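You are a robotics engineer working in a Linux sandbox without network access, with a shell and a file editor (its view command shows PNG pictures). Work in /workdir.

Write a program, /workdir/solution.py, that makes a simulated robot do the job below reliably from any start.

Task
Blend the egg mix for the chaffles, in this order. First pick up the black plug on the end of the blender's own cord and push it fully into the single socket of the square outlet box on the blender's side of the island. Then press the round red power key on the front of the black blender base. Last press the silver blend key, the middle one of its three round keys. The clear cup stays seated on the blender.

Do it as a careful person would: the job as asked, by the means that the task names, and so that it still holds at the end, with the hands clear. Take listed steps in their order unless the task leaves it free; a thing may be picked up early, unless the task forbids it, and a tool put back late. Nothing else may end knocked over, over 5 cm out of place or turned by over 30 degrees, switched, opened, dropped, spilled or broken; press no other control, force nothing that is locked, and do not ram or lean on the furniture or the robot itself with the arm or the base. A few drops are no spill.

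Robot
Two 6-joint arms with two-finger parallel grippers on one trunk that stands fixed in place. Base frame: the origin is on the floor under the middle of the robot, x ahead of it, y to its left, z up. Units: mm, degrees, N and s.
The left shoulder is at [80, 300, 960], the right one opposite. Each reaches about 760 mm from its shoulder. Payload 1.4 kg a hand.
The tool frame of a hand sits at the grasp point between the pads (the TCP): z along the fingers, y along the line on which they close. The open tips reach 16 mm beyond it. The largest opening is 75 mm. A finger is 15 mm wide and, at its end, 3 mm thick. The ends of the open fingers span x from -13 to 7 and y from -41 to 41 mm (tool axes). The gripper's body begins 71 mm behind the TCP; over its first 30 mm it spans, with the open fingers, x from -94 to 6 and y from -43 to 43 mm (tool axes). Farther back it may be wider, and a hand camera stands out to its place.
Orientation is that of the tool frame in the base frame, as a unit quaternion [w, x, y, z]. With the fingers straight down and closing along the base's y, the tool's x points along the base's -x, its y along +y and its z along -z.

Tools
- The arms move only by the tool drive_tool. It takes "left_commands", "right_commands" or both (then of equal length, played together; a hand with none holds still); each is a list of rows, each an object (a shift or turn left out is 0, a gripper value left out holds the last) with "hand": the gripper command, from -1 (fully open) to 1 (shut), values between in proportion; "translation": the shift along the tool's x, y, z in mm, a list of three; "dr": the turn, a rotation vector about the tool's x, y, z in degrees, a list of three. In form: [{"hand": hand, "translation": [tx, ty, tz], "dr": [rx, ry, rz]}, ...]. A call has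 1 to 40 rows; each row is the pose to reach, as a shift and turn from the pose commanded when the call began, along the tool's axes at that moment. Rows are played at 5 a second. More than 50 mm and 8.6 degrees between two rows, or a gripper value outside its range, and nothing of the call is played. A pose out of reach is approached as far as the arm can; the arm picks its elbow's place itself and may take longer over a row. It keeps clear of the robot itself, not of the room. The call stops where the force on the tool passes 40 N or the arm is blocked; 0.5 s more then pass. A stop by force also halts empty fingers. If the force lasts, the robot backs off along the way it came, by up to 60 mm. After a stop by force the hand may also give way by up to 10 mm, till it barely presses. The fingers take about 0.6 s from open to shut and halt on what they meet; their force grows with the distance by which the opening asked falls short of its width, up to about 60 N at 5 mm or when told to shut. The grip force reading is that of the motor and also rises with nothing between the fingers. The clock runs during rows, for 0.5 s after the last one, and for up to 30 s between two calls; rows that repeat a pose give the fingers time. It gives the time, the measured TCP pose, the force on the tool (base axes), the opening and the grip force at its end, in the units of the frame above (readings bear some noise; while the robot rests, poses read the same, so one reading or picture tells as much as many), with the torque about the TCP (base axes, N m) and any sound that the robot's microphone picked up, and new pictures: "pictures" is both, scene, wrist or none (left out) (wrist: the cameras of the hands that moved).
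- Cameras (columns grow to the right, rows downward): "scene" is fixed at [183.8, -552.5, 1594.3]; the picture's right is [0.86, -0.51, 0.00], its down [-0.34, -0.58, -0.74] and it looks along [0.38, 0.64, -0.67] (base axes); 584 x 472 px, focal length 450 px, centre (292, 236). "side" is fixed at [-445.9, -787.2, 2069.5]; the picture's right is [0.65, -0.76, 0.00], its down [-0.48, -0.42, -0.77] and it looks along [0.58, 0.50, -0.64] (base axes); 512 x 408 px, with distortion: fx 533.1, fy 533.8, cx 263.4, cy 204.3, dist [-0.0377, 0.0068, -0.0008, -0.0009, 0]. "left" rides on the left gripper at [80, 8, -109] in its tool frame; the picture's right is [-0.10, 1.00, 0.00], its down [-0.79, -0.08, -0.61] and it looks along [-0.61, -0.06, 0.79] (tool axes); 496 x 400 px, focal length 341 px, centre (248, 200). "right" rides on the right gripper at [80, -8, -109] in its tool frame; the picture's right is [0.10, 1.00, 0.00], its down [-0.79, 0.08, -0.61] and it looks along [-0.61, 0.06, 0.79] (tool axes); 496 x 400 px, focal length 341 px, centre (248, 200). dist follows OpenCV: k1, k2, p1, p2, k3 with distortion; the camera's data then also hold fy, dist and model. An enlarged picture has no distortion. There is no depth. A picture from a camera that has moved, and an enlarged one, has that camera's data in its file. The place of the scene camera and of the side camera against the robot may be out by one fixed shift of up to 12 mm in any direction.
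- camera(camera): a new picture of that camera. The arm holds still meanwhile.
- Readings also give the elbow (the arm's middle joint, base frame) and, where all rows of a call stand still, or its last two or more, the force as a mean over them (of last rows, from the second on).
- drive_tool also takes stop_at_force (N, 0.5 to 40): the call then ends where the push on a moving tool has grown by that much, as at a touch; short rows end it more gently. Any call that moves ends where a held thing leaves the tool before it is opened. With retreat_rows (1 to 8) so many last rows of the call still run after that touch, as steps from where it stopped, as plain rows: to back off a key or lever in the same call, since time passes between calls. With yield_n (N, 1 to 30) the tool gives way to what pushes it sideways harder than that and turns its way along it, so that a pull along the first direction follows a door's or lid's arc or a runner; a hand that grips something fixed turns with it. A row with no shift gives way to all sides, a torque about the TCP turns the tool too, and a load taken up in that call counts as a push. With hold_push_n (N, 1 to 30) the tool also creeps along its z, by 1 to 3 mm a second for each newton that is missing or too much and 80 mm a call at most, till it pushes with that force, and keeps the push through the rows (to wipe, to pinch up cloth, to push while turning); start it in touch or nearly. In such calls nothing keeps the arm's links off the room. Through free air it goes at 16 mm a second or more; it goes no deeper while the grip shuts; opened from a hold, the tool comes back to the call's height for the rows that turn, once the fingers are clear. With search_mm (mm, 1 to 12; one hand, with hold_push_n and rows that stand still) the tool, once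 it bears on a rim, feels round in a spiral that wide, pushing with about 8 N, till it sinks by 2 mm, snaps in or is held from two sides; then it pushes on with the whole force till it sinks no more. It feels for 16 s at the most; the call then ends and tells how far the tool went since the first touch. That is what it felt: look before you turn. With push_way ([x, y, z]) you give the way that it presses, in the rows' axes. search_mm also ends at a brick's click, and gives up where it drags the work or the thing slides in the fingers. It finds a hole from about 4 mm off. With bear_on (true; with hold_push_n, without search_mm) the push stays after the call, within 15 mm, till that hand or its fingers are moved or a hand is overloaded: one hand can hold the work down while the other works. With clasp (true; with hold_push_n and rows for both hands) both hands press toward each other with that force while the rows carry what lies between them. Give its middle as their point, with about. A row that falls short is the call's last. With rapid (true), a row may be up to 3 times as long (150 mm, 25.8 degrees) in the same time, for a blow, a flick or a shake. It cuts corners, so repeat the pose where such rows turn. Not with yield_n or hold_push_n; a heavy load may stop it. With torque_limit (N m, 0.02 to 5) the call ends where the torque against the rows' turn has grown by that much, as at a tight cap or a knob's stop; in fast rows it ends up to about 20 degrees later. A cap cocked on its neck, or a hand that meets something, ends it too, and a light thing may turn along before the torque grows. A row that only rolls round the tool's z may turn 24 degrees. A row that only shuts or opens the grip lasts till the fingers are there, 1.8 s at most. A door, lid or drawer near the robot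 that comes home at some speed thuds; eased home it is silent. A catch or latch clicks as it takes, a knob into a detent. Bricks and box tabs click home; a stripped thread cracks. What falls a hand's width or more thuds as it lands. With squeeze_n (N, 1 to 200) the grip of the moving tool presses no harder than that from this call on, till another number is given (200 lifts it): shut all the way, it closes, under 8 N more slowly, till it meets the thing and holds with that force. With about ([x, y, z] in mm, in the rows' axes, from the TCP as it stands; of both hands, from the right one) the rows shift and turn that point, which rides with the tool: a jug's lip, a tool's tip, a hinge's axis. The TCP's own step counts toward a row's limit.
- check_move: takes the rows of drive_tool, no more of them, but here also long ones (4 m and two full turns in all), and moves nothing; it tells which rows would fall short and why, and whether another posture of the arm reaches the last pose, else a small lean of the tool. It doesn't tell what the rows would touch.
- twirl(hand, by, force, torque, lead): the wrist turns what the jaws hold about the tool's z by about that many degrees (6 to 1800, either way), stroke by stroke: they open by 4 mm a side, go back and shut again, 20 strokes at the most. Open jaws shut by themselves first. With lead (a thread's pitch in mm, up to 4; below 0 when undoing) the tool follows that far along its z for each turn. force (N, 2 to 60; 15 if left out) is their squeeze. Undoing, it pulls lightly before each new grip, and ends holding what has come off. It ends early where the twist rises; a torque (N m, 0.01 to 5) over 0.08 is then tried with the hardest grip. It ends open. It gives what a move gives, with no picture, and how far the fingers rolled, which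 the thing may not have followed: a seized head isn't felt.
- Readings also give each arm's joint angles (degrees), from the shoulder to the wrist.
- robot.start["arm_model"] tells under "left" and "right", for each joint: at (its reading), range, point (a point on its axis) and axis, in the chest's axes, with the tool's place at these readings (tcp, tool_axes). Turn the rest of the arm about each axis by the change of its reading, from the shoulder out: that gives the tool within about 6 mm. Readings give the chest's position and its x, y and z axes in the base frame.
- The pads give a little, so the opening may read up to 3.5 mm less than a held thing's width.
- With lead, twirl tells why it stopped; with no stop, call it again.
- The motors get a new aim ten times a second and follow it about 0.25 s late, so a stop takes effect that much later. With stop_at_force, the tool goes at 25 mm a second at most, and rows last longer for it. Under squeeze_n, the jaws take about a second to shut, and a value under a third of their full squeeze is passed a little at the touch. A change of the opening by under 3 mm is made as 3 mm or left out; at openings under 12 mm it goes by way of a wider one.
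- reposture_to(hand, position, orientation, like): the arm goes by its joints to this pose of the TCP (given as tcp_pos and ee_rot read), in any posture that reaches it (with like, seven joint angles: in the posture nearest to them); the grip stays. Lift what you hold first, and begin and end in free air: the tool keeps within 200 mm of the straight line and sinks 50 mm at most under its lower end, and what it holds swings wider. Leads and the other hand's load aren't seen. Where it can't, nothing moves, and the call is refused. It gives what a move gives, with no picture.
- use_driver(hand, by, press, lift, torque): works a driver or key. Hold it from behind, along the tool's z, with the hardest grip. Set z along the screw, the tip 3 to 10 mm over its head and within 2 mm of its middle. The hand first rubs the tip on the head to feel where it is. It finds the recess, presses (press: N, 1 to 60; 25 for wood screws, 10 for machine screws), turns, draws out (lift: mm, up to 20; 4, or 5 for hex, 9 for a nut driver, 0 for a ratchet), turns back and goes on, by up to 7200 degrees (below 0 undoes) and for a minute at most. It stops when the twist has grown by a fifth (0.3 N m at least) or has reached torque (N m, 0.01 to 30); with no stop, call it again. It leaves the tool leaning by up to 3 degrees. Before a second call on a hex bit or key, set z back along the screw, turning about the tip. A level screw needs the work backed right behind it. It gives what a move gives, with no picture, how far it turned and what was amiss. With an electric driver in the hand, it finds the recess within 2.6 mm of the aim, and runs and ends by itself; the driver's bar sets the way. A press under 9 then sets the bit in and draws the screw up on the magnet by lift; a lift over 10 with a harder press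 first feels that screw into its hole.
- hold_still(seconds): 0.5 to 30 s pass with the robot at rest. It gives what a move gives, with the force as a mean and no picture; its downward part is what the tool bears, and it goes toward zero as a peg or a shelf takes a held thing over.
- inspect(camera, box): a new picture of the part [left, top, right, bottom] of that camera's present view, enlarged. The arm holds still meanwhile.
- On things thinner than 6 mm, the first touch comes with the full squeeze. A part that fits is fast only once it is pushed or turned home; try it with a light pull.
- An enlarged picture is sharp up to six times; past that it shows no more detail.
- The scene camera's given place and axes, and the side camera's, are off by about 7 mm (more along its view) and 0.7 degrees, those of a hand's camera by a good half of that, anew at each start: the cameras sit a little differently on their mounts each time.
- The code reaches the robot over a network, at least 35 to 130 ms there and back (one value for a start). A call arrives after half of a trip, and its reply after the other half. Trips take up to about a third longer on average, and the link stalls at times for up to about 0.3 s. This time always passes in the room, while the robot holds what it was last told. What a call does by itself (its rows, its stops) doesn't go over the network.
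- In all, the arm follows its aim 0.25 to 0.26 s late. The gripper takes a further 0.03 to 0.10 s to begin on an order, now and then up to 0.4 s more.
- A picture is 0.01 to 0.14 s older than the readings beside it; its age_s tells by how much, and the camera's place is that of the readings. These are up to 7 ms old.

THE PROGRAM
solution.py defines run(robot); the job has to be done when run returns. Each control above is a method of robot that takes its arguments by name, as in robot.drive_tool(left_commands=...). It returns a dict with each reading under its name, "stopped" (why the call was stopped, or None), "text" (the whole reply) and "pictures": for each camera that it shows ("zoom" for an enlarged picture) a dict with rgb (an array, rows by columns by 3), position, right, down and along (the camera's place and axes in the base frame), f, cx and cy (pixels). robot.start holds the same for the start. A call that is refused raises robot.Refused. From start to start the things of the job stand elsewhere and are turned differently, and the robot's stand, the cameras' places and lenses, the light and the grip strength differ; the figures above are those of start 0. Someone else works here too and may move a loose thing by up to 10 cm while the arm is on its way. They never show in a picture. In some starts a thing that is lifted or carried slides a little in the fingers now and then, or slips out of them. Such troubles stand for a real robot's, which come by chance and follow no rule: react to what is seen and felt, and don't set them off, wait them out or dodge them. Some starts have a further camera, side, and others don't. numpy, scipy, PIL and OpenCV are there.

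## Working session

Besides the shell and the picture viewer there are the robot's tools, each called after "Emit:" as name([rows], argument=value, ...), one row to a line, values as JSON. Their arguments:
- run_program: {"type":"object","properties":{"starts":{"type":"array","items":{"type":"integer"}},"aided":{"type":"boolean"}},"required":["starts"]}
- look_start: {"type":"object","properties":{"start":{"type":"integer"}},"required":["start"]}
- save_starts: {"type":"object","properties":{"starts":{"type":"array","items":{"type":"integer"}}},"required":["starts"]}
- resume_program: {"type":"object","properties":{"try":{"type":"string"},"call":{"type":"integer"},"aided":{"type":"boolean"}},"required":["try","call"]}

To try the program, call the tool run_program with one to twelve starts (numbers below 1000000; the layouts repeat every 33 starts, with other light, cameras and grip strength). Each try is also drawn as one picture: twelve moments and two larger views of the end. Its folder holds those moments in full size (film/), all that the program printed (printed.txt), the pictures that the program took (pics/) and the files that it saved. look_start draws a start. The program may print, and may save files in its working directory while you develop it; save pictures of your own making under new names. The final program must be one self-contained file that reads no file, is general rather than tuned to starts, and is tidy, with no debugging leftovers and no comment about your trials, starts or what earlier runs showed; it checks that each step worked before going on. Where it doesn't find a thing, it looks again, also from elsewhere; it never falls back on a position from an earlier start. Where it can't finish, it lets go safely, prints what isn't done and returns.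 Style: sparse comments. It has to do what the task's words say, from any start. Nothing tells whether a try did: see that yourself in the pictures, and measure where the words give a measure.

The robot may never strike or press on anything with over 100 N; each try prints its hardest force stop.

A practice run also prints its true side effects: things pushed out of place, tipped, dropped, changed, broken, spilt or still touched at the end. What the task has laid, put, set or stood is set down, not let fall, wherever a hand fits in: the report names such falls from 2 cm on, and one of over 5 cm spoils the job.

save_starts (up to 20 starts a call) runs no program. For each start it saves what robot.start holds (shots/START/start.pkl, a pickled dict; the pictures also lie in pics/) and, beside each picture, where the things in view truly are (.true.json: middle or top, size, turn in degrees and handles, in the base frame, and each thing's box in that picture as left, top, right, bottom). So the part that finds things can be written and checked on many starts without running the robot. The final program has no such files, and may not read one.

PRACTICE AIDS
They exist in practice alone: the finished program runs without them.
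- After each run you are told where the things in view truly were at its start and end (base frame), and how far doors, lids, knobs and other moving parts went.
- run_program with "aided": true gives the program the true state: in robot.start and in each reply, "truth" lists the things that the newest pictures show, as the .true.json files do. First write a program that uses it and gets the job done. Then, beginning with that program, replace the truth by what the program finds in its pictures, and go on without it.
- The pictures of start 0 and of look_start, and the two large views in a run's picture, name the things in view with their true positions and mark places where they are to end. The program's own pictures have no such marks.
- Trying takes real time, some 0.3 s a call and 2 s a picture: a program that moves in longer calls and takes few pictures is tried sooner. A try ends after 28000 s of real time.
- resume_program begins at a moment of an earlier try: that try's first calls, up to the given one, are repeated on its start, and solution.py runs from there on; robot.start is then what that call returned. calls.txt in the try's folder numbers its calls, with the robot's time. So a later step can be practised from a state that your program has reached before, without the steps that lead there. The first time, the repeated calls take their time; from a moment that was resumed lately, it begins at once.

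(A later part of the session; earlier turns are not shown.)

```bash
cd /workdir; cat src/f_job.py
```

```text
# ----------------------------------------------------------------- the job

HIGH = WORKTOP + 165


class Job(Planner):
    def __init__(self, robot):
        super().__init__(Arm(robot, 'left'), Arm(robot, 'right'))
        self.robot = robot  #DBG
        self.panel = self.last_seen = self.errors = None
        self.misses = 0

    def other(self, arm):
        return self.right if arm is self.left else self.left

    # Getting about

    def travel(self, arm, goal, **options):
        """Go to a pose by a way above the things on the worktop."""
        ways = [goal]
        if norm((goal - arm.pose)[:2, 3]) > 40:
            ways[:0] = [arm.raised(T, HIGH) for T in (arm.pose, goal) if T[2, 3] < HIGH - 20]
        arm.move(*ways, step=45, turn=8, **options)

    def go_look(self, arm, at, azimuth, dip, distance):
        for T in arm.lookouts(at, azimuth, dip, distance):
            if T[2, 3] > HIGH - 40 and self.clearance(T) > 45:
                self.travel(arm, T, grip=OPEN)
                return True
        return False

    def park(self, arm):
        side = np.sign(arm.points[0, 1])
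        self.travel(arm, pose([380, side * 290, HIGH + 20], pointing(0, 35)))

    # Finding

    def survey(self):
        for arm in (self.left, self.right):
            x, y, _ = arm.pose[:3, 3]
            arm.move(pose([min(x - 20, 350), y, HIGH], pointing(0, 25)), step=45, grip=OPEN)
            arm.calibrated = arm.calibrated or arm.calibrate(arm.look())
        for y, azimuth in ((310, 0), (420, 15), (200, -15), (310, -25)):
            if self.socket is None and self.go_look(self.left, np.array([600, y, WORKTOP + PLATE_HEIGHT]), azimuth, 38, 340):
                self.socket = find_socket(self.left)
        if self.socket is None:
            raise Failed('the socket was not found')
        self.find_blender()
        self.errors = self.left.error, self.right.error
        tr('survey', self)  #DBG

    def find_blender(self):
        lookouts = [([650, y, WORKTOP + KEY_HEIGHT], azimuth) for y, azimuth in ((-110, 32), (-30, 45), (-200, 15), (-110, 50))]
        if self.panel is not None:
            lookouts.insert(0, (self.panel[:3, 3], heading(-self.panel[:3, 2]) - 10))
        for at, azimuth in lookouts:
            panel = find_panel(self.right) if self.go_look(self.right, np.array(at), azimuth, 18, 330) else None
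            if panel is not None:
                self.panel = panel
                self.blender = pose([*panel[:2, 3], WORKTOP], rot(Z * heading(panel[:3, 0]))) @ pose(Y * BASE_BEHIND_KEYS)
                return
        raise Failed('the keys of the blender were not found')

    def search(self, at, ways):
        """Look for the plug near a place with both hands' cameras; gives (score, its pose for the left hand, its cord)."""
        ahead = heading(self.blender[:3, 0])
        arms = [arm for arm, (turn, dip) in zip((self.left, self.right), ways) if self.go_look(arm, at, ahead + turn, dip, 340)]
        guesses = [guess for arm in arms for guess in plug_guesses(arm.zoom(at, 235), at, self.blender)]
        best = 0.0, None, None
        for score, guess in distinct(guesses, 35, 3):
            if score > 0.5 and best[0] < 1.2:
                views = [arm.zoom(apply(guess, PLUG.middle) + Z * 22, 175) for arm in arms]
                matches, plugs = match_plug(views, guess)
                cord, evidence = trace_cord(views, plugs)
                total = np.mean(matches) + evidence[:12].mean() - 0.15 * (len(views) < 2)
                for v, T, m in zip(views, plugs, matches): tr(f'guess {score:.2f} {m:.2f} {total:.2f} x{cord[4, 0]:.0f}', self, T, v if total > 0.9 else None, pts=apply(T, cord))  #DBG
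                if total > best[0]:
                    turn = HALF_TURN if cord[4, 0] < 0 else np.eye(4)
                    sure = np.argmax(np.cumsum(evidence - 0.27)) + 1
                    clearest = 0 if matches[0] > 0.62 else np.argmax(matches)
                    best = total, plugs[clearest] @ turn, apply(turn, cord[:sure])
        return best

    def find_plug(self):
        """Search the worktop beside the blender from one pair of lookouts after another."""
        beside, behind, before = apply(self.blender, [(-165, -10, 25), (-190, 140, 25), (-150, -120, 25)])
        usual, other, steep = ((15, 38), (92, 32)), ((-20, 30), (70, 42)), ((50, 38), (100, 40))
        searches = [(beside, usual), (beside, other), (behind, usual), (before, other), (beside, steep)]
        if self.last_seen is not None:
            searches.insert(0, (np.r_[self.last_seen[:2], beside[2]], usual))
        best = 0.0, None, None
        for at, ways in searches:
            best = better(best, self.search(at, ways))
            if best[0] > 1.08:
                break
        self.park(self.right)
        if best[0] < 0.95:
            raise Failed('the plug was not found')
        _, plug, self.cord = best
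        # A cord that comes back round the plug shows which way it is twisted.
        wrap = np.unwrap([0, *heading(self.cord[4:])], period=360)[-1]
        self.spin = self.spun(plug, Rotation.from_rotvec(-Z * np.clip(wrap, -140, 140), degrees=True).as_quat())
        return plug

    def fit_plug(self, arm, plug, span, trust, judge):
        """Fit the plug near a pose in a new picture; the other hand's fingers help if they hold it."""
        view = arm.zoom(apply(plug, PLUG.middle), 100 + span)
        other = self.other(arm)
        if other.held is None:
            holder, hand = arm, arm.pose
            found = follow(view, PLUG, plug, span, trust, judge=judge)
        else:
            holder = other
            fingers = [apply(inv(other.held), piece) for piece in finger_shape(other.width).pieces[::2]]
            hand = follow(view, Shape(PLUG.pieces + fingers, step=1.0), plug, span, trust)[1] @ inv(other.held)
            view.hiders.append((finger_shape(other.width, 1.5), hand))
            found = follow(view, PLUG, hand @ other.held, 4, trust)
        if found[0] < 0.8 and holder.held is not None:
            found = better(found, locate(view, PLUG, hand @ swings(holder.held), 8, trust))
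        elif found[0] < 0.75:
            spins = found[1] @ pose(R=rot(np.outer(range(-80, 81, 20), Z)))
            found = better(found, locate(view, PLUG, around(view, spins, (-10, 0, 10)), 8, trust, judge=judge), 0.1)
        if found[0] > 0.8 and holder is other:
            other.held = inv(hand) @ found[1]
        tr(f'see {arm.side} {quality(view, PLUG, found[1]):.2f} {likeness(view, PLUG, found[1]):.2f} off {offset(plug, found[1])}', self, found[1], view)  #DBG
        return found

    def see_plug(self, arm, plug, span, resting):
        """Find the plug near where it is expected; gives (score, pose)."""
        judge, good, least = (likeness, 0.55, 0.42) if resting else (quality, 0.75, 0.62)
        score, seen = self.fit_plug(arm, plug, span, (8, 5), judge)
        if score < good:
            score, seen = better((score, seen), self.fit_plug(arm, plug, 2.2 * span, (12, 10), judge), 0.05)
        if score < least:
            raise Missed('the plug went out of sight')
        self.last_seen, self.spin = seen[:3, 3], self.spun(seen, self.spin)
        self.cord = (self.cord - NECK) @ plug[:3, :3].T @ seen[:3, :3] + NECK
        return score, seen

    # Holding the plug

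    def close_in(self, arm, plug, grasp):
        """Bring the open fingers round the plug, looking again at each stage, and grip it."""
        resting = self.other(arm).held is None
        for span, back, leeway in ((25, 38, 1), (10, 14, 1), (6, 0, 1), (5, 0, 1), (5, 0, 1.3), (5, 0, 1.8)):
            score, plug = self.see_plug(arm, plug, span, resting)
            if resting and back:
                lift = pose(Z * np.clip(WORKTOP - apply(plug, PLUG.corners)[:, 2].min(), -12, 12) * (score > 0.55))
                plug, arm.pose = lift @ plug, lift @ arm.pose
                grasp = self.grasp(plug, arm.pose)
                facing = (plug @ grasp)[:3, :3]
            goal = plug @ grasp
            if resting:
                # A plug that leans away from a touch is not chased round.
                goal = placed(facing, PAD, apply(goal, PAD))
                if not back and (gap(goal, plug @ grasp)[1] > 25 or gap(goal, arm.pose)[0] > 28):
                    raise Missed('the plug gives way before the fingers')
                leeway += 0 if self.seatable(inv(grasp), self.spin) else 0.6
            elif arm.spare(goal) < -3 or self.clearance(goal, 48) < 18 or gap(goal, arm.pose)[1] > 28:
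                raise Missed('the plug is held out of reach')
            miss = apply(inv(arm.pose) @ goal, PAD) - PAD
            dbg('   miss', miss)  #DBG
            if (abs(miss) < leeway * np.array([2.5, 3.5, 2.5])).all():
                break
            arm.settle(backed(goal, back), 1.5 + back / 5, step=15, grip=opening(gape(grasp)))
        else:
            raise Missed('the plug gives way before the fingers')
        arm.grip(SHUT)
        tr(f'shut {arm.width}', self)  #DBG
        if abs(arm.width + 0.8 - girth(grasp)) > (5 if girth(grasp) < 15 else 2.2):
            raise Missed('the fingers did not close squarely on the plug')
        held = inv(goal) @ plug
        across = held[:3, np.argmax(abs(held[1, :2]))] if girth(grasp) > 15 else Y
        square = rot(np.degrees(np.cross(across, Y * np.sign(across[1]))))
        arm.held = placed(square @ held[:3, :3], apply(grasp, PAD), PAD)

    def check_grip(self, arm):
        if arm.width < min(12, girth(inv(arm.held)) - 6):
            arm.held = None
            raise Missed('the plug slipped out of the fingers')

    def check_hold(self, arm):
        """See how the plug sits in the fingers now, unless the camera has it end on."""
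        self.check_grip(arm)
        for span, trust in ((7, (5, 8)), (20, (10, 15))) if arm.sight(inv(arm.held)) > 0.45 else ():
            score, plug = self.fit_plug(arm, arm.pose @ arm.held, span, trust, quality)
            slide = apply(inv(arm.pose) @ plug @ inv(arm.held), PAD) - PAD
            if score > 0.68 and abs(slide[1]) < 7 and norm(slide) < 22:
                arm.held = inv(arm.pose) @ plug
                dbg('   held', apply(inv(arm.held), PAD), slant(arm.held), arm.held[1, :3], 'twist', twist(self.spun(plug, self.spin)))  #DBG
                break
        plug = arm.pose @ arm.held
        self.last_seen, self.spin = plug[:3, 3], self.spun(plug, self.spin)

    def let_go(self, arm, back=75):
        arm.grip(opening(np.clip(arm.width + 24, 44, 75)))
        arm.held = None
        ways = [backed(arm.pose, distance) for distance in range(back, 45, -10)]
        arm.move(next((T for T in ways if arm.spare(T) > 2), ways[-1]), step=15)

    def put_down(self, arm):
        goal = self.laying(arm)
        self.travel(arm, nudged(goal, Z * 40))
        arm.settle(goal, 3, step=10)
        self.let_go(arm)
        self.park(arm)

    def pick(self):
        left = self.left
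        left.error, self.right.error = self.errors
        plug = self.find_plug()
        grasp = self.grasp(plug)
        self.travel(left, first_look(plug, plug @ grasp))
        self.close_in(left, plug, grasp)
        left.settle(left.raised(left.pose, left.pose[2, 3] + 65), 8, step=15)
        self.check_hold(left)

    def give(self):
        """Have the right hand take the plug by its pins, so that the left one can take a better hold.

        If the plug swings on the way, the left hand keeps it, and the hand-over has to be planned anew.
        """
        left, right = self.left, self.right
        plans = self.giving(left.held)
        if not plans:
            self.spin = -self.spin
            plans = self.giving(left.held)
        if not plans:
            self.put_down(left)
            raise Missed('the plug cannot be handed over')
        plug, pins = plans[self.misses // 2 % len(plans)]
        dbg('  give L', desc(plug @ inv(left.held)), 'R', desc(plug @ pins), 'cord', plug[:3, 2], 'hook', plug[:3, 0], 'pad', apply(pins, PAD)[2], len(plans))  #DBG
        goal = plug @ inv(left.held)
        left.move(left.raised(left.pose, HIGH - 20), goal, step=25)
        left.settle(goal, 5)
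        self.check_hold(left)
        if gap(plug, left.pose @ left.held)[1] > 15:
            return
        plug = left.pose @ left.held
        self.travel(right, backed(plug @ pins @ STAND_OFF, 70), grip=OPEN)
        right.move(plug @ pins @ STAND_OFF)
        self.close_in(right, plug, pins)
        right.pose = nudged(right.pose, (left.pose @ left.held - right.pose @ right.held)[:3, 3])
        self.let_go(left, 120)
        self.check_hold(right)

    def take(self):
        """Take the plug back from the right hand."""
        left, right = self.left, self.right
        meetings, pins = self.meeting_poses(), inv(right.held)
        plan = self.taking(*meetings, pins, self.spin) or self.taking(*meetings, pins, -self.spin)
        if plan is None:
            self.put_down(right)
            raise Missed('the plug cannot be taken back')
        _, plug, grasp = plan
        dbg('  take L', desc(plug @ grasp), 'R', desc(plug @ inv(right.held)), 'cord', plug[:3, 2], 'hook', plug[:3, 0], apply(inv(self.blender), plug[:3, 3]).round(), girth(grasp))  #DBG
        right.settle(plug @ pins, 5, step=25)
        self.check_hold(right)
        plug = right.pose @ right.held
        left.move(backed(plug @ grasp @ STAND_OFF, 50), plug @ grasp @ STAND_OFF, grip=OPEN)
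        self.close_in(left, plug, grasp)
        self.let_go(right, 120)
        self.park(right)
        self.check_hold(left)

    # Plugging in

    def view_socket(self, arm, plug, span):
        """A picture of the plug at the socket, its camera's pose corrected by the socket; None if that isn't seen."""
        view = arm.zoom((self.socket[:3, 3] + plug[:3, 3]) / 2, 75 + 2 * span + plug[2, 3] - self.socket[2, 3])
        if arm is self.right:
            view.hiders += self.left.hiders(2.5)
        view.hiders.append((PLUG, plug))
        score, seen = follow(view, SOCKET, self.socket, span, (6, 2), 0.65)
        view.hiders.pop()
        tr(f'sock {arm.side} {score:.2f} {offset(self.socket, seen)}', self, None, view, [(SOCKET, seen)]) if span > 6 or score < 0.5 else 0  #DBG
        if score < (0.35 if gap(seen, self.socket)[0] < 7 else 0.48):
            return None
        view.shift(self.socket @ inv(seen))
        return view

    def see_over_socket(self, arms, span):
        """Find the held plug against the socket; gives the views that show both."""
        left = self.left
        self.check_grip(left)
        views, plugs = [], []
        for arm in arms:
            view = self.view_socket(arm, left.pose @ left.held, 6 if views else span)
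            if view is not None:
                arm.pose = view.frame @ inv(arm.mount)
                view.hiders = arm.hiders() + (left.hiders(2.5) if arm is not left else [])
                score, plug = follow(view, PLUG, left.pose @ left.held, 5 if arm is left else span, (3, 4), 0.65)
                if score <= 0.55: tr(f'both lost {score:.2f}', self, plug, view, [(PLUG, plug), (SOCKET, self.socket)])  #DBG
                if score > 0.55:
                    if arm is not left:
                        left.pose = nudged(left.pose, apply(plug, WAIST) - apply(left.pose @ left.held, WAIST))
                    left.held = inv(left.pose) @ plug
                    views.append(view)
                    plugs.append(plug)
        if len(views) > 1:
            left.held = inv(left.pose) @ fit(views, PLUG, plugs[1], (4, 4), [(0.2, 0.3)] * 2, plugs, (0.7, 0.4, 0.2))[0]
        for v in views: tr(f'both {quality(v, PLUG, left.pose @ left.held):.2f}', self, left.pose @ left.held, v, [(PLUG, left.pose @ left.held), (SOCKET, self.socket)])  #DBG
        self.last_seen = (left.pose @ left.held)[:3, 3]
        return views

    def creep(self, aim):
        """Come to a command with every joint turning one way, so that friction acts alike each time."""
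        arm = self.left
        joints = arm.solve(aim)[0] + np.outer((1, 1, 0.75, 0.5, 0.25, 0.1, 0, 0), [2, -2.5, -2.5, 3, 3, 3])
        arm.play(list(arm.forward(joints)[0]))

    def carry(self):
        """Bring the plug over the socket; gives the hands whose cameras see it.

        It goes high, which draws the cord onto the worktop and leaves it trailing behind the plug.
        """
        left = self.left
        seated = self.seat @ inv(left.held)
        halfway = nudged(seated, self.blender[:3, :3] @ [120, -50, 0])
        left.move(left.raised(left.pose, WORKTOP + 215), left.raised(halfway, WORKTOP + 225),
                  left.raised(seated, WORKTOP + 180), nudged(seated, Z * 70), step=30)
        over = nudged(seated, Z * 38)
        left.settle(over, 6)
        return [self.right, left] if self.watch_socket(heading(over[:3, 2]) + 105) else [left]

    def watch_socket(self, azimuth):
        """Set the right hand's camera to show the socket from a side; gives whether it does."""
        arm = self.right
        arm.error = self.errors[1]
        for turn in (0, -15) if azimuth < 90 else ():
            if self.go_look(arm, self.socket[:3, 3] + Z * 20, azimuth + turn, 22, 370):
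                view = arm.zoom(self.socket[:3, 3], 190)
                score, seen = locate(view, SOCKET, around(view, panned(view, self.socket), (-12, 0, 12)), 20, (6, 2))
                tr(f'sock right {score:.2f} {offset(self.socket, seen)}', self, None, view, [(SOCKET, seen)])  #DBG
                if score > 0.48:
                    arm.pose = self.socket @ inv(seen) @ arm.pose
                    return True
        return False

    def line_up(self, arms, seat):
        """Bring the pins just over the slots; gives the views that show them there."""
        left = self.left
        for step, gain in enumerate((1, 1, 1, 0.8, 0.7, 0.6, 0.6, 0.6, 0.6, 0.6)):
            views = self.see_over_socket(arms, 6 if step else 16)
            if not views:
                left.move(nudged(left.pose, Z * (34 - (left.pose @ left.held - seat)[2, 3])))
                views = self.see_over_socket(arms, 32)
            if not views:
                break
            plug, goal = left.pose @ left.held, nudged(seat, Z * (23 if step else 32))
            miss, leeway = apply(plug, PIN_TIPS) - apply(goal, PIN_TIPS), max(1, step / 5)
            if step and norm(miss[:2]) < 1.1 * leeway and abs(miss[2]) < 3.5 and gap(plug, goal)[1] < 2 * leeway:
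                return views
            change = offset(plug, goal) * gain
            self.creep(nudged(plug, change[:3], change[3:]) @ inv(plug) @ left.command)
        left.settle(nudged(left.pose, Z * 30), 8, step=10)
        self.check_hold(left)
        raise Missed('the plug cannot be lined up with the socket')

    def push(self, start, depths, forces):
        """Push the plug down from a command, by these depths and with these forces."""
        left = self.left
        tips = apply(start @ left.held, PIN_TIPS)
        left.play([left.pushing(nudged(start, -Z * d), -Z * f, tips - Z * d) for d, f in np.broadcast(depths, forces)])

    def enter(self, arms):
        """Slip the pins into the slots under a light push; gives the command for the plug's full depth."""
        left, sight = self.left, X
        for along in (0, 0, 2, -2, 4, -4, 6, -6):
            # What a camera tells least well is the distance along its line of sight.
            sight = level(heading(self.line_up(arms, nudged(self.seat, sight * along))[-1].frame[:3, 2]))
            start, height = left.command, (left.pose @ left.held - self.seat)[2, 3]
            self.push(start, [1, 3, 5, 6.5, 8, 9, 10, 11.5, 13, 14, 15, 14, 14], [0, 0, 0, 0, 0, 1, 2, 3, 5, 6, 7, 2, 2])
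            tr('entered', self, left.pose @ left.held)  #DBG
            if (left.pose @ left.held - self.seat)[2, 3] < 14:
                return nudged(start, -Z * (height - 2))
            left.play(between(left.command, nudged(start, Z * 8), 10, 3))
        raise Missed('the pins did not find the slots')

    def standing_out(self, arms):
        """How far the plug, with its pins in the slots, stands out of the socket; nan if it isn't seen well."""
        best = 0.5, np.nan
        for view in filter(None, (self.view_socket(arm, nudged(self.seat, Z * 3), 8) for arm in arms)):
            view.hiders.append((SOCKET, self.socket))
            for up in (0, 3, 6, 10):
                plug = fit([view], PLUG, nudged(self.seat, Z * up), (0.4, 0.4, 3, 1, 1, 1), blur=(1, 0.6, 0.3))[0]
                best = max(best, (quality(view, PLUG, plug), (plug - self.seat)[2, 3]))
            tr(f'both out {best[0]:.2f} {best[1]:.1f}', self, plug, view, [(PLUG, plug), (SOCKET, self.socket)])  #DBG
        return best[1]

    def insert(self):
        left = self.left
        arms = self.carry()
        home = self.enter(arms)
        left.heard = ''
        for force in (29, 31, 34, 37):
            self.push(home, 0, np.r_[np.linspace(4, force, 12), force, np.linspace(force, 1, 10), 1])
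            # Let go between pushes, so that a plug held askew can right itself in the slots.
            left.grip(opening(left.width + 12))
            out = self.standing_out(arms)
            dbg('pushed', force, left.heard, out)  #DBG
            if out < 0.7 or ('snap' in left.heard and not out > 2.5):
                return self.let_go(left)
            left.settle(nudged(self.seat, Z * np.nan_to_num(out, nan=5)) @ inv(left.held), 1.5)
            left.grip(SHUT)
            self.check_grip(left)
        left.settle(nudged(left.pose, Z * 45), 8, step=8)
        self.check_hold(left)
        raise Missed('the plug did not go home')

    def plug_in(self):
        left, right = self.left, self.right
        doubtful = False
        for _ in range(14):
            try:
                if right.held is not None:
                    self.take()
                elif left.held is None:
                    self.pick()
                elif doubtful or not self.seatable(left.held, self.spin):
                    self.give()
                else:
                    self.insert()
                    return self.park(left)
                doubtful = False
            except Missed as why:
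                dbg('MISSED', why)  #DBG
                self.misses += 1
                doubtful = self.misses % 2 == 0
                self.clear_hands()
                if self.misses == 7:
                    raise Failed(f'the plug is not in the socket: {why}')
        raise Failed('the plug is not in the socket')

    def clear_hands(self):
        """Draw the empty hands back."""
        for arm in (self.right, self.left):
            if arm.held is None and arm.pose[2, 3] < HIGH:
                self.let_go(arm, 70)
        if self.right.held is None:
            self.park(self.right)

    def give_up(self):
        self.clear_hands()
        for arm in (self.right, self.left):
            if arm.held is not None:
                self.put_down(arm)

    # The keys

    def see_panel(self):
        """Correct the right hand's pose by the keys, and read the display; None if they aren't there."""
        arm = self.right
        for span in (12, 30):
            view = arm.zoom(apply(self.panel, Y * 12), 120 + span)
            score, seen = follow(view, PANEL, self.panel, span, (8, 3))
            tr(f'panel {score:.2f} {offset(self.panel, seen)} {apply(inv(seen) @ arm.pose, FINGERTIP)}', self, None, view if score < 0.7 else None, [(PANEL, seen)])  #DBG
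            if score > 0.7:
                arm.pose = self.panel @ inv(seen) @ arm.pose
                return read_display(view, seen)

    def touching(self, key):
        """The right hand's pose with its tips on a key."""
        turn, tilt = combinations((0, -10, 10, -20, -30), (66, 60, 72, 54))
        hands = placed(pointing(heading(-self.panel[:3, 2]) + turn, tilt), FINGERTIP, apply(self.panel, KEYS[key]))
        spare = self.right.spare(backed(hands, -20), backed(hands, 60))
        return hands[np.argmax(np.minimum(spare, 10) - 0.2 * abs(turn) - 0.2 * abs(tilt - 66))]

    def display(self):
        """Come to rest before the keys and read the display."""
        for _ in range(3):
            rest = backed(self.touching('power'), 75)
            if gap(self.right.pose, rest)[0] > 12:
                self.right.move(rest, grip=SHUT)
            lit = self.see_panel()
            if lit is not None:
                return lit
            self.find_blender()
        raise Failed('the keys went out of sight')

    def tap(self, key, force):
        arm, touch = self.right, self.touching(key)
        arm.move(backed(touch, 30), grip=SHUT)
        for _ in range(4):
            if self.see_panel() is None:
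                return
            if norm(apply(inv(backed(touch, 10)) @ arm.pose, FINGERTIP) - FINGERTIP) < 2.5:
                break
            arm.settle(backed(touch, 10))
        start, way = arm.command, touch[:3, 2]
        bottom = backed(start, (arm.pose - touch)[:3, 3] @ way - 2)
        forces = np.r_[1:force, [force] * 4, force - 2:0:-2]
        push = [arm.pushing(bottom, way * f, apply(touch, FINGERTIP)) for f in forces]
        arm.heard = ''  #DBG
        # A sudden push or release makes the soft arm bounce on the key, which then switches twice.
        arm.play(between(start, bottom, 4, 5) + push + between(bottom, start, 4, 5) + [backed(start, 15), backed(start, 50)])
        tr(f'press {force} {arm.heard}', self)  #DBG

    def press(self, key, wanted):
        """Tap a key, gently at first, till the display shows that it took."""
        self.display()
        for force in (9, 9, 10, 11, 13, 15):
            self.tap(key, force)
            if self.display() == wanted:
                return
        raise Failed(f'the blender did not answer its {key} key')


def run(robot):
    job = Job(robot)
    try:
        job.survey()
        job.plug_in()
        job.find_blender()
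        job.press('power', READY)
        job.press('blend', RUNNING)
        job.park(job.right)
    except (Failed, robot.Refused) as why:
        print('Not done:', why)
        dbg('FAILED', why)  #DBG
        job.give_up()
```

```bash
cd /workdir; cat src/a_geom.py src/b_shape.py src/cc_things.py
```

```text
"""Plug the blender in, then press its power key and its blend key."""
import functools
import itertools

import cv2
import numpy as np
from numpy.lib.stride_tricks import sliding_window_view
from numpy.linalg import inv, norm
from scipy.spatial import ConvexHull
from scipy.spatial.transform import Rotation

X, Y, Z = np.eye(3)


# ---------------------------------------------------------------- geometry

def unit(v):
    return v / (norm(v, axis=-1, keepdims=True) + 1e-12)


def rot(degrees):
    degrees = np.array(degrees, float)
    return Rotation.from_rotvec(degrees.reshape(-1, 3), degrees=True).as_matrix().reshape(degrees.shape + (3,))


def about(axis, degrees):
    return rot(np.multiply.outer(degrees, axis))


def arccos(cosine):
    return np.degrees(np.arccos(np.clip(cosine, -1, 1)))


def angle_about(axis, a, b):
    """The turn about an axis that takes direction a toward direction b."""
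    return np.degrees(np.arctan2(np.cross(a, b) @ axis, (a * b).sum(-1) - (a @ axis) * (b @ axis)))


def turn_of(R):
    return Rotation.from_matrix(R[..., :3, :3].reshape(-1, 3, 3)).as_rotvec(degrees=True).reshape(R.shape[:-2] + (3,))


def pose(at=(0, 0, 0), R=np.eye(3)):
    T = np.zeros(np.broadcast_shapes(np.shape(at)[:-1], R.shape[:-2]) + (4, 4))
    T[..., :3, :3], T[..., :3, 3], T[..., 3, 3] = R, at, 1
    return T


def apply(T, points):
    """One pose on many points, or many poses on one point."""
    return np.asarray(points, float) @ T[..., :3, :3].swapaxes(-1, -2) + T[..., :3, 3]


def placed(R, point, at):
    """The pose with axes R whose own point lies at a place."""
    return pose(at - R @ point, R)


def nudged(T, shift=(0, 0, 0), turn=(0, 0, 0)):
    return pose(T[..., :3, 3] + shift, rot(turn) @ T[..., :3, :3])


def backed(T, back, up=0):
    return nudged(T, Z * up - T[..., :3, 2] * back)


def offset(A, B):
    """Shift (mm) and turn (degrees) that take pose A to pose B, in base axes."""
    return np.concatenate([(B - A)[..., :3, 3], turn_of(B @ inv(A))], -1)


def gap(A, B):
    d = offset(A, B)
    return norm(d[:3]), norm(d[3:])


def heading(v):
    return np.degrees(np.arctan2(v[..., 1], v[..., 0]))


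def level(azimuth):
    return rot(Z * azimuth) @ X


def pointing(azimuth, tilt, roll=0):
    """Hand axes with the fingers raised by tilt from straight down, toward azimuth."""
    return about(Z, azimuth) @ about(-Y, tilt) @ np.diag([-1.0, 1.0, -1.0]) @ about(Z, roll)


def combinations(*values):
    return np.array(list(itertools.product(*values)), float).T


# ------------------------------------------------------------------ shapes

def ring(z, a, b, r, at=(0, 0), steps=5):
    """A rounded rectangle with half sides a and b at height z."""
    r = min(r, a, b)
    angle = np.linspace(0, np.pi / 2, steps)
    quarter = np.c_[a - r + r * np.cos(angle), b - r + r * np.sin(angle)]
    xy = np.vstack([quarter * s for s in ((1, 1), (-1, 1), (-1, -1), (1, -1))]) + at
    return np.c_[xy, np.full(len(xy), z)]


def loft(*sections, **options):
    return np.vstack([ring(*s, **options) for s in sections])


def loop(points):
    points = np.asarray(points, float)
    return np.stack([points, np.roll(points, -1, 0)], 1)


def oblong(x, y, a, b):
    return loop([(x - a, y - b, 0), (x + a, y - b, 0), (x + a, y + b, 0), (x - a, y + b, 0)])


def circle(x, y, r, z=0):
    angle = np.arange(32) * np.pi / 16
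    return loop(np.c_[x + r * np.cos(angle), y + r * np.sin(angle), np.full(32, z)])


def spread(segments, step):
    """Evenly spaced points on a list of segments, with their directions."""
    along = segments[:, 1] - segments[:, 0]
    length = norm(along, axis=1)
    ends = np.cumsum(length)
    s = np.arange(step / 2, ends[-1], step)
    i = np.searchsorted(ends, s)
    tangent = along[i] / length[i, None]
    return segments[i, 1] - tangent * (ends[i] - s)[:, None], tangent, i


class Shape:
    """A union of convex pieces, with marks: (segments, the way their face looks).

    A light shape is brighter than what lies round it and than its marks. Its outline below floor is left out.
    """

    def __init__(self, pieces, marks=(), step=1.5, contrast=0.001, light=False, floor=-np.inf):
        hulls = [ConvexHull(p) for p in pieces]
        self.pieces = [h.points[h.vertices] for h in hulls]
        planes = [np.unique(h.equations.round(5), axis=0) for h in hulls]
        self.planes = np.vstack(planes)
        self.first = np.cumsum([0] + [len(p) for p in planes[:-1]])
        self.marks = [(spread(m, step)[:2], face) for m, face in marks]
        self.step, self.contrast, self.light, self.floor = step, contrast, light, floor
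        corners = np.vstack(self.pieces)
        self.middle = (corners.min(0) + corners.max(0)) / 2
        self.radius = norm(corners - self.middle, axis=1).max()
        self.corners = corners
        self.sketches = {}

    def skin(self):
        """Points on the surface, for tests of clearance."""
        edges = np.vstack([piece[ConvexHull(piece).simplices[:, :2]] for piece in self.pieces])
        return np.vstack([self.corners, spread(edges, 25)[0]])

    def depth(self, eye, points):
        """How far before each point its ray from the eye enters the shape (-inf: a miss)."""
        rays = points - eye
        reach = norm(rays, axis=1)
        slope = (rays / reach[:, None]) @ self.planes[:, :3].T
        t = -(self.planes[:, :3] @ eye + self.planes[:, 3]) / np.where(slope == 0, 1e-12, slope)
        enter = np.maximum.reduceat(np.where(slope < 0, t, 0), self.first, axis=1)
        leave = np.minimum.reduceat(np.where(slope >= 0, t, np.inf), self.first, axis=1)
        return reach - np.where(enter < leave, enter, np.inf).min(1)

    def distance(self, points):
        """A lower bound on each point's distance from the shape; below 0 inside it."""
        d = points @ self.planes[:, :3].T + self.planes[:, 3]
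        return np.maximum.reduceat(d, self.first, axis=1).min(1)

    def outline(self, eye):
        """Points of the visible edges, as seen from eye, with their outward normals."""
        ahead = unit(self.middle - eye)
        right = unit(np.cross(ahead, np.eye(3)[np.argmin(abs(ahead))]))
        axes = np.stack([right, np.cross(ahead, right), ahead], 1)
        reach = norm(self.middle - eye)
        segments = []
        for piece in self.pieces:
            seen = (piece - eye) @ axes
            flat = (seen[:, :2] / seen[:, 2:] * reach).astype(np.float32)
            segments.append(loop(piece[cv2.convexHull(flat, returnPoints=False)[:, 0]]))
        points, tangent, _ = spread(np.vstack(segments), self.step)
        across = np.cross(tangent, unit(points - eye))
        normals = unit(across)
        keep = (self.depth(eye, points + 0.3 * normals) < -2) & (points[:, 2] > self.floor)
        keep &= np.random.default_rng(0).random(len(points)) < norm(across, axis=1)
        found = [(points[keep], normals[keep])]
        for (points, tangent), face in self.marks:
            rays = unit(points - eye)
            keep = (rays @ face < -0.05) & (self.depth(eye, points) < 2)
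            found.append((points[keep], unit(np.cross(tangent, rays))[keep]))
        return [np.vstack(part) for part in zip(*found)]

    def sketch(self, toward, edges=64, fills=16):
        """A fixed number of outline points and inner points for a way of looking."""
        key = tuple(np.round(toward * 9).astype(int))
        if key not in self.sketches:
            ahead = unit(np.array(key, float))
            eye = self.middle - ahead * 8 * self.radius
            points, normals = self.outline(eye)
            pick = np.linspace(0, len(points) - 1, edges).astype(int)
            inner = points - normals * self.radius * 0.12
            deep = np.ones(len(inner), bool)
            for side in (np.cross(normals, ahead), -np.cross(normals, ahead), -normals):
                deep &= np.isfinite(self.depth(eye, inner + side * self.radius * 0.1))
            inner = np.vstack([inner[deep], self.middle])
            inner = inner[np.linspace(0, len(inner) - 1, fills).astype(int)]
            self.sketches[key] = points[pick], normals[pick], inner
        return self.sketches[key]


# ------------------------------------------------------------------ things

def plug_shape():
    """Origin: the middle of the face that bears the pins. z: toward the cord. x: the way the cord bends."""
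    pieces = [loft((0, 15, 9, 4.4), (1, 16, 10, 5.4), (7.6, 16, 10, 5.4), (13.7, 13.5, 9.9, 4.9)),
              loft((13.7, 13.5, 9.9, 4.9), (27.9, 14, 10.2, 5.4), (36, 6.6, 7, 5)),
              loft((36, 6, 6, 6), (48, 3.9, 3.9, 3.9))]
    for side in (-1, 1):
        pieces.append(loft((0, 2.4, 2.4, 2.4), (-17, 2.4, 2.4, 2.4), (-19, 1.2, 1.2, 1.2), at=(9.5 * side, 0), steps=4))
        pieces.append(loft((0, 0.75, 3.2, 0), (-12, 0.75, 3.2, 0), at=(6.35 * side, 0), steps=1))
    return Shape(pieces, step=1.0)


def socket_shape():
    """Origin: the middle of the plate's top. x: from slot to slot. y: toward the earth hole."""
    arc = np.linspace(0, np.pi / 2, 5)
    top = [(2.5 * np.sin(t) - 3, 39.5 + r, 39.5 + r, r) for t, r in zip(arc, 2.5 * np.cos(arc))]
    marks = [oblong(6.35, 0, 1.15, 4.45), oblong(-6.35, 0, 1.15, 3.45), circle(0, 11.9, 2.5),
             circle(0, 0, 17.8), circle(0, 0, 17.3)[:, ::-1]]
    for y in (-30, 30):
        marks += [circle(0, y, 3), oblong(0, y, 2.8, 0.4)]
    groove = np.array([[(36, -40.5, -8.4), (-36, -40.5, -8.4)]])
    marks = [(np.vstack(marks), Z)] + [(groove @ R.T, -R[:, 1]) for R in rot(np.outer(range(0, 360, 90), Z))]
    return Shape([loft((-45, 42, 42, 2.5), *top, steps=4)], marks, 1.2, 0.004, light=True, floor=-6)


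def panel_shape():
    """Origin: the face of the middle key. x: to the right. z: out of the panel."""
    keys = [loft((-4, 10.7, 10.7, 10.7), (0, 10.7, 10.7, 10.7), at=(x, 0), steps=7) for x in (-36, 0, 36)]
    marks = [oblong(0, 33.3, 21.8, 9.3), oblong(0, 18.3, 54.4, 45.4), oblong(0, 18.3, 53.6, 44.6)]
    return Shape(keys, [(np.vstack(marks) - Z * 4, Z)], 1.5, 0.004)


def finger_shape(width, margin=0):
    """Both fingers in the tool frame."""
    sections = [(16, -3.5, 5.3, 2), (-12.5, -25.9, 6, 7.5), (-53, -49, 7, 24), (-72, -55, 7, 28)]
    pieces = []
    for side in (-1, 1):
        rings = [[(x, side * (width / 2 + y), z + margin) for x, thick in ((back - margin, 2), (front + margin, t))
                  for y in (-margin, thick + margin)] for z, back, front, t in sections]
        pieces += [np.vstack(rings[:2]), np.vstack(rings[1:])]
    return Shape(pieces, step=1.0, contrast=0.003, floor=-40)


@functools.lru_cache
def hand_shape(width):
    """Fingers, palm, wrist and camera in the tool frame."""
    wrist = loft((-90, 34, 34, 34), (-210, 38, 38, 38), at=(-44, 0), steps=3)
    camera = apply(pose([84, 0, -116], rot(Y * -37.6)), loft((-14, 14, 21, 0), (14, 14, 21, 0), steps=1))
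    bar = loft((-122, 48, 13, 0), (-108, 48, 13, 0), at=(36, 0), steps=1)
    palm = loft((-66, 49, 50, 0), (-100, 49, 50, 0), at=(-43, 0), steps=1)
    return Shape(finger_shape(width).pieces + [palm, wrist, camera, bar])


@functools.lru_cache
def resting_poses():
    """The plug on its pins, leaning and lying, at every turn, over the origin."""
    turns = [rot(Z * turn) for turn in range(0, 180, 15)]
    for lean, spin in itertools.product((23, 45, 68, 92), (0, 45, 90, 135)):
        count = int(24 * np.sin(np.radians(lean)) ** 0.5)
        turns += [rot(Z * turn * 360 / count) @ rot(X * lean) @ rot(Z * spin) for turn in range(count)]
    R = np.array(turns)
    return pose(np.c_[-R[:, :2] @ PLUG.middle, -(R[:, 2] @ PLUG.corners.T).min(1)], R)


PLUG, SOCKET, PANEL = plug_shape(), socket_shape(), panel_shape()
PALM = Shape([loft((-62, 52, 50, 5), (-150, 52, 50, 5), at=(-43, 0))])
BLENDER = Shape([loft((0, 93, 114, 20), (212, 76, 80, 20)), loft((212, 55, 55, 55), (380, 55, 55, 55), at=(0, 20))])
OUTLET = Shape([loft((-45, 56, 56, 8), (8, 56, 56, 8))])      # the socket's box, with room to spare
WORKTOP = 914
PLATE_HEIGHT, KEY_HEIGHT = 45, 103        # above the worktop
PANEL_SLOPE = rot(X * 66.4)
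BASE_BEHIND_KEYS = 94
DARK, READY, RUNNING = range(3)       # what the display shows
KEYS = {'power': -36 * X, 'blend': 0 * X}
PIN_TIPS, WAIST, NECK = -19 * Z, 19 * Z, 44 * Z       # in the plug's frame
HALF_TURN = pose(R=rot(Z * 180))
PAD, FINGERTIP = np.array([-1, 0, 9.0]), np.array([1, 0, 16.0])
```

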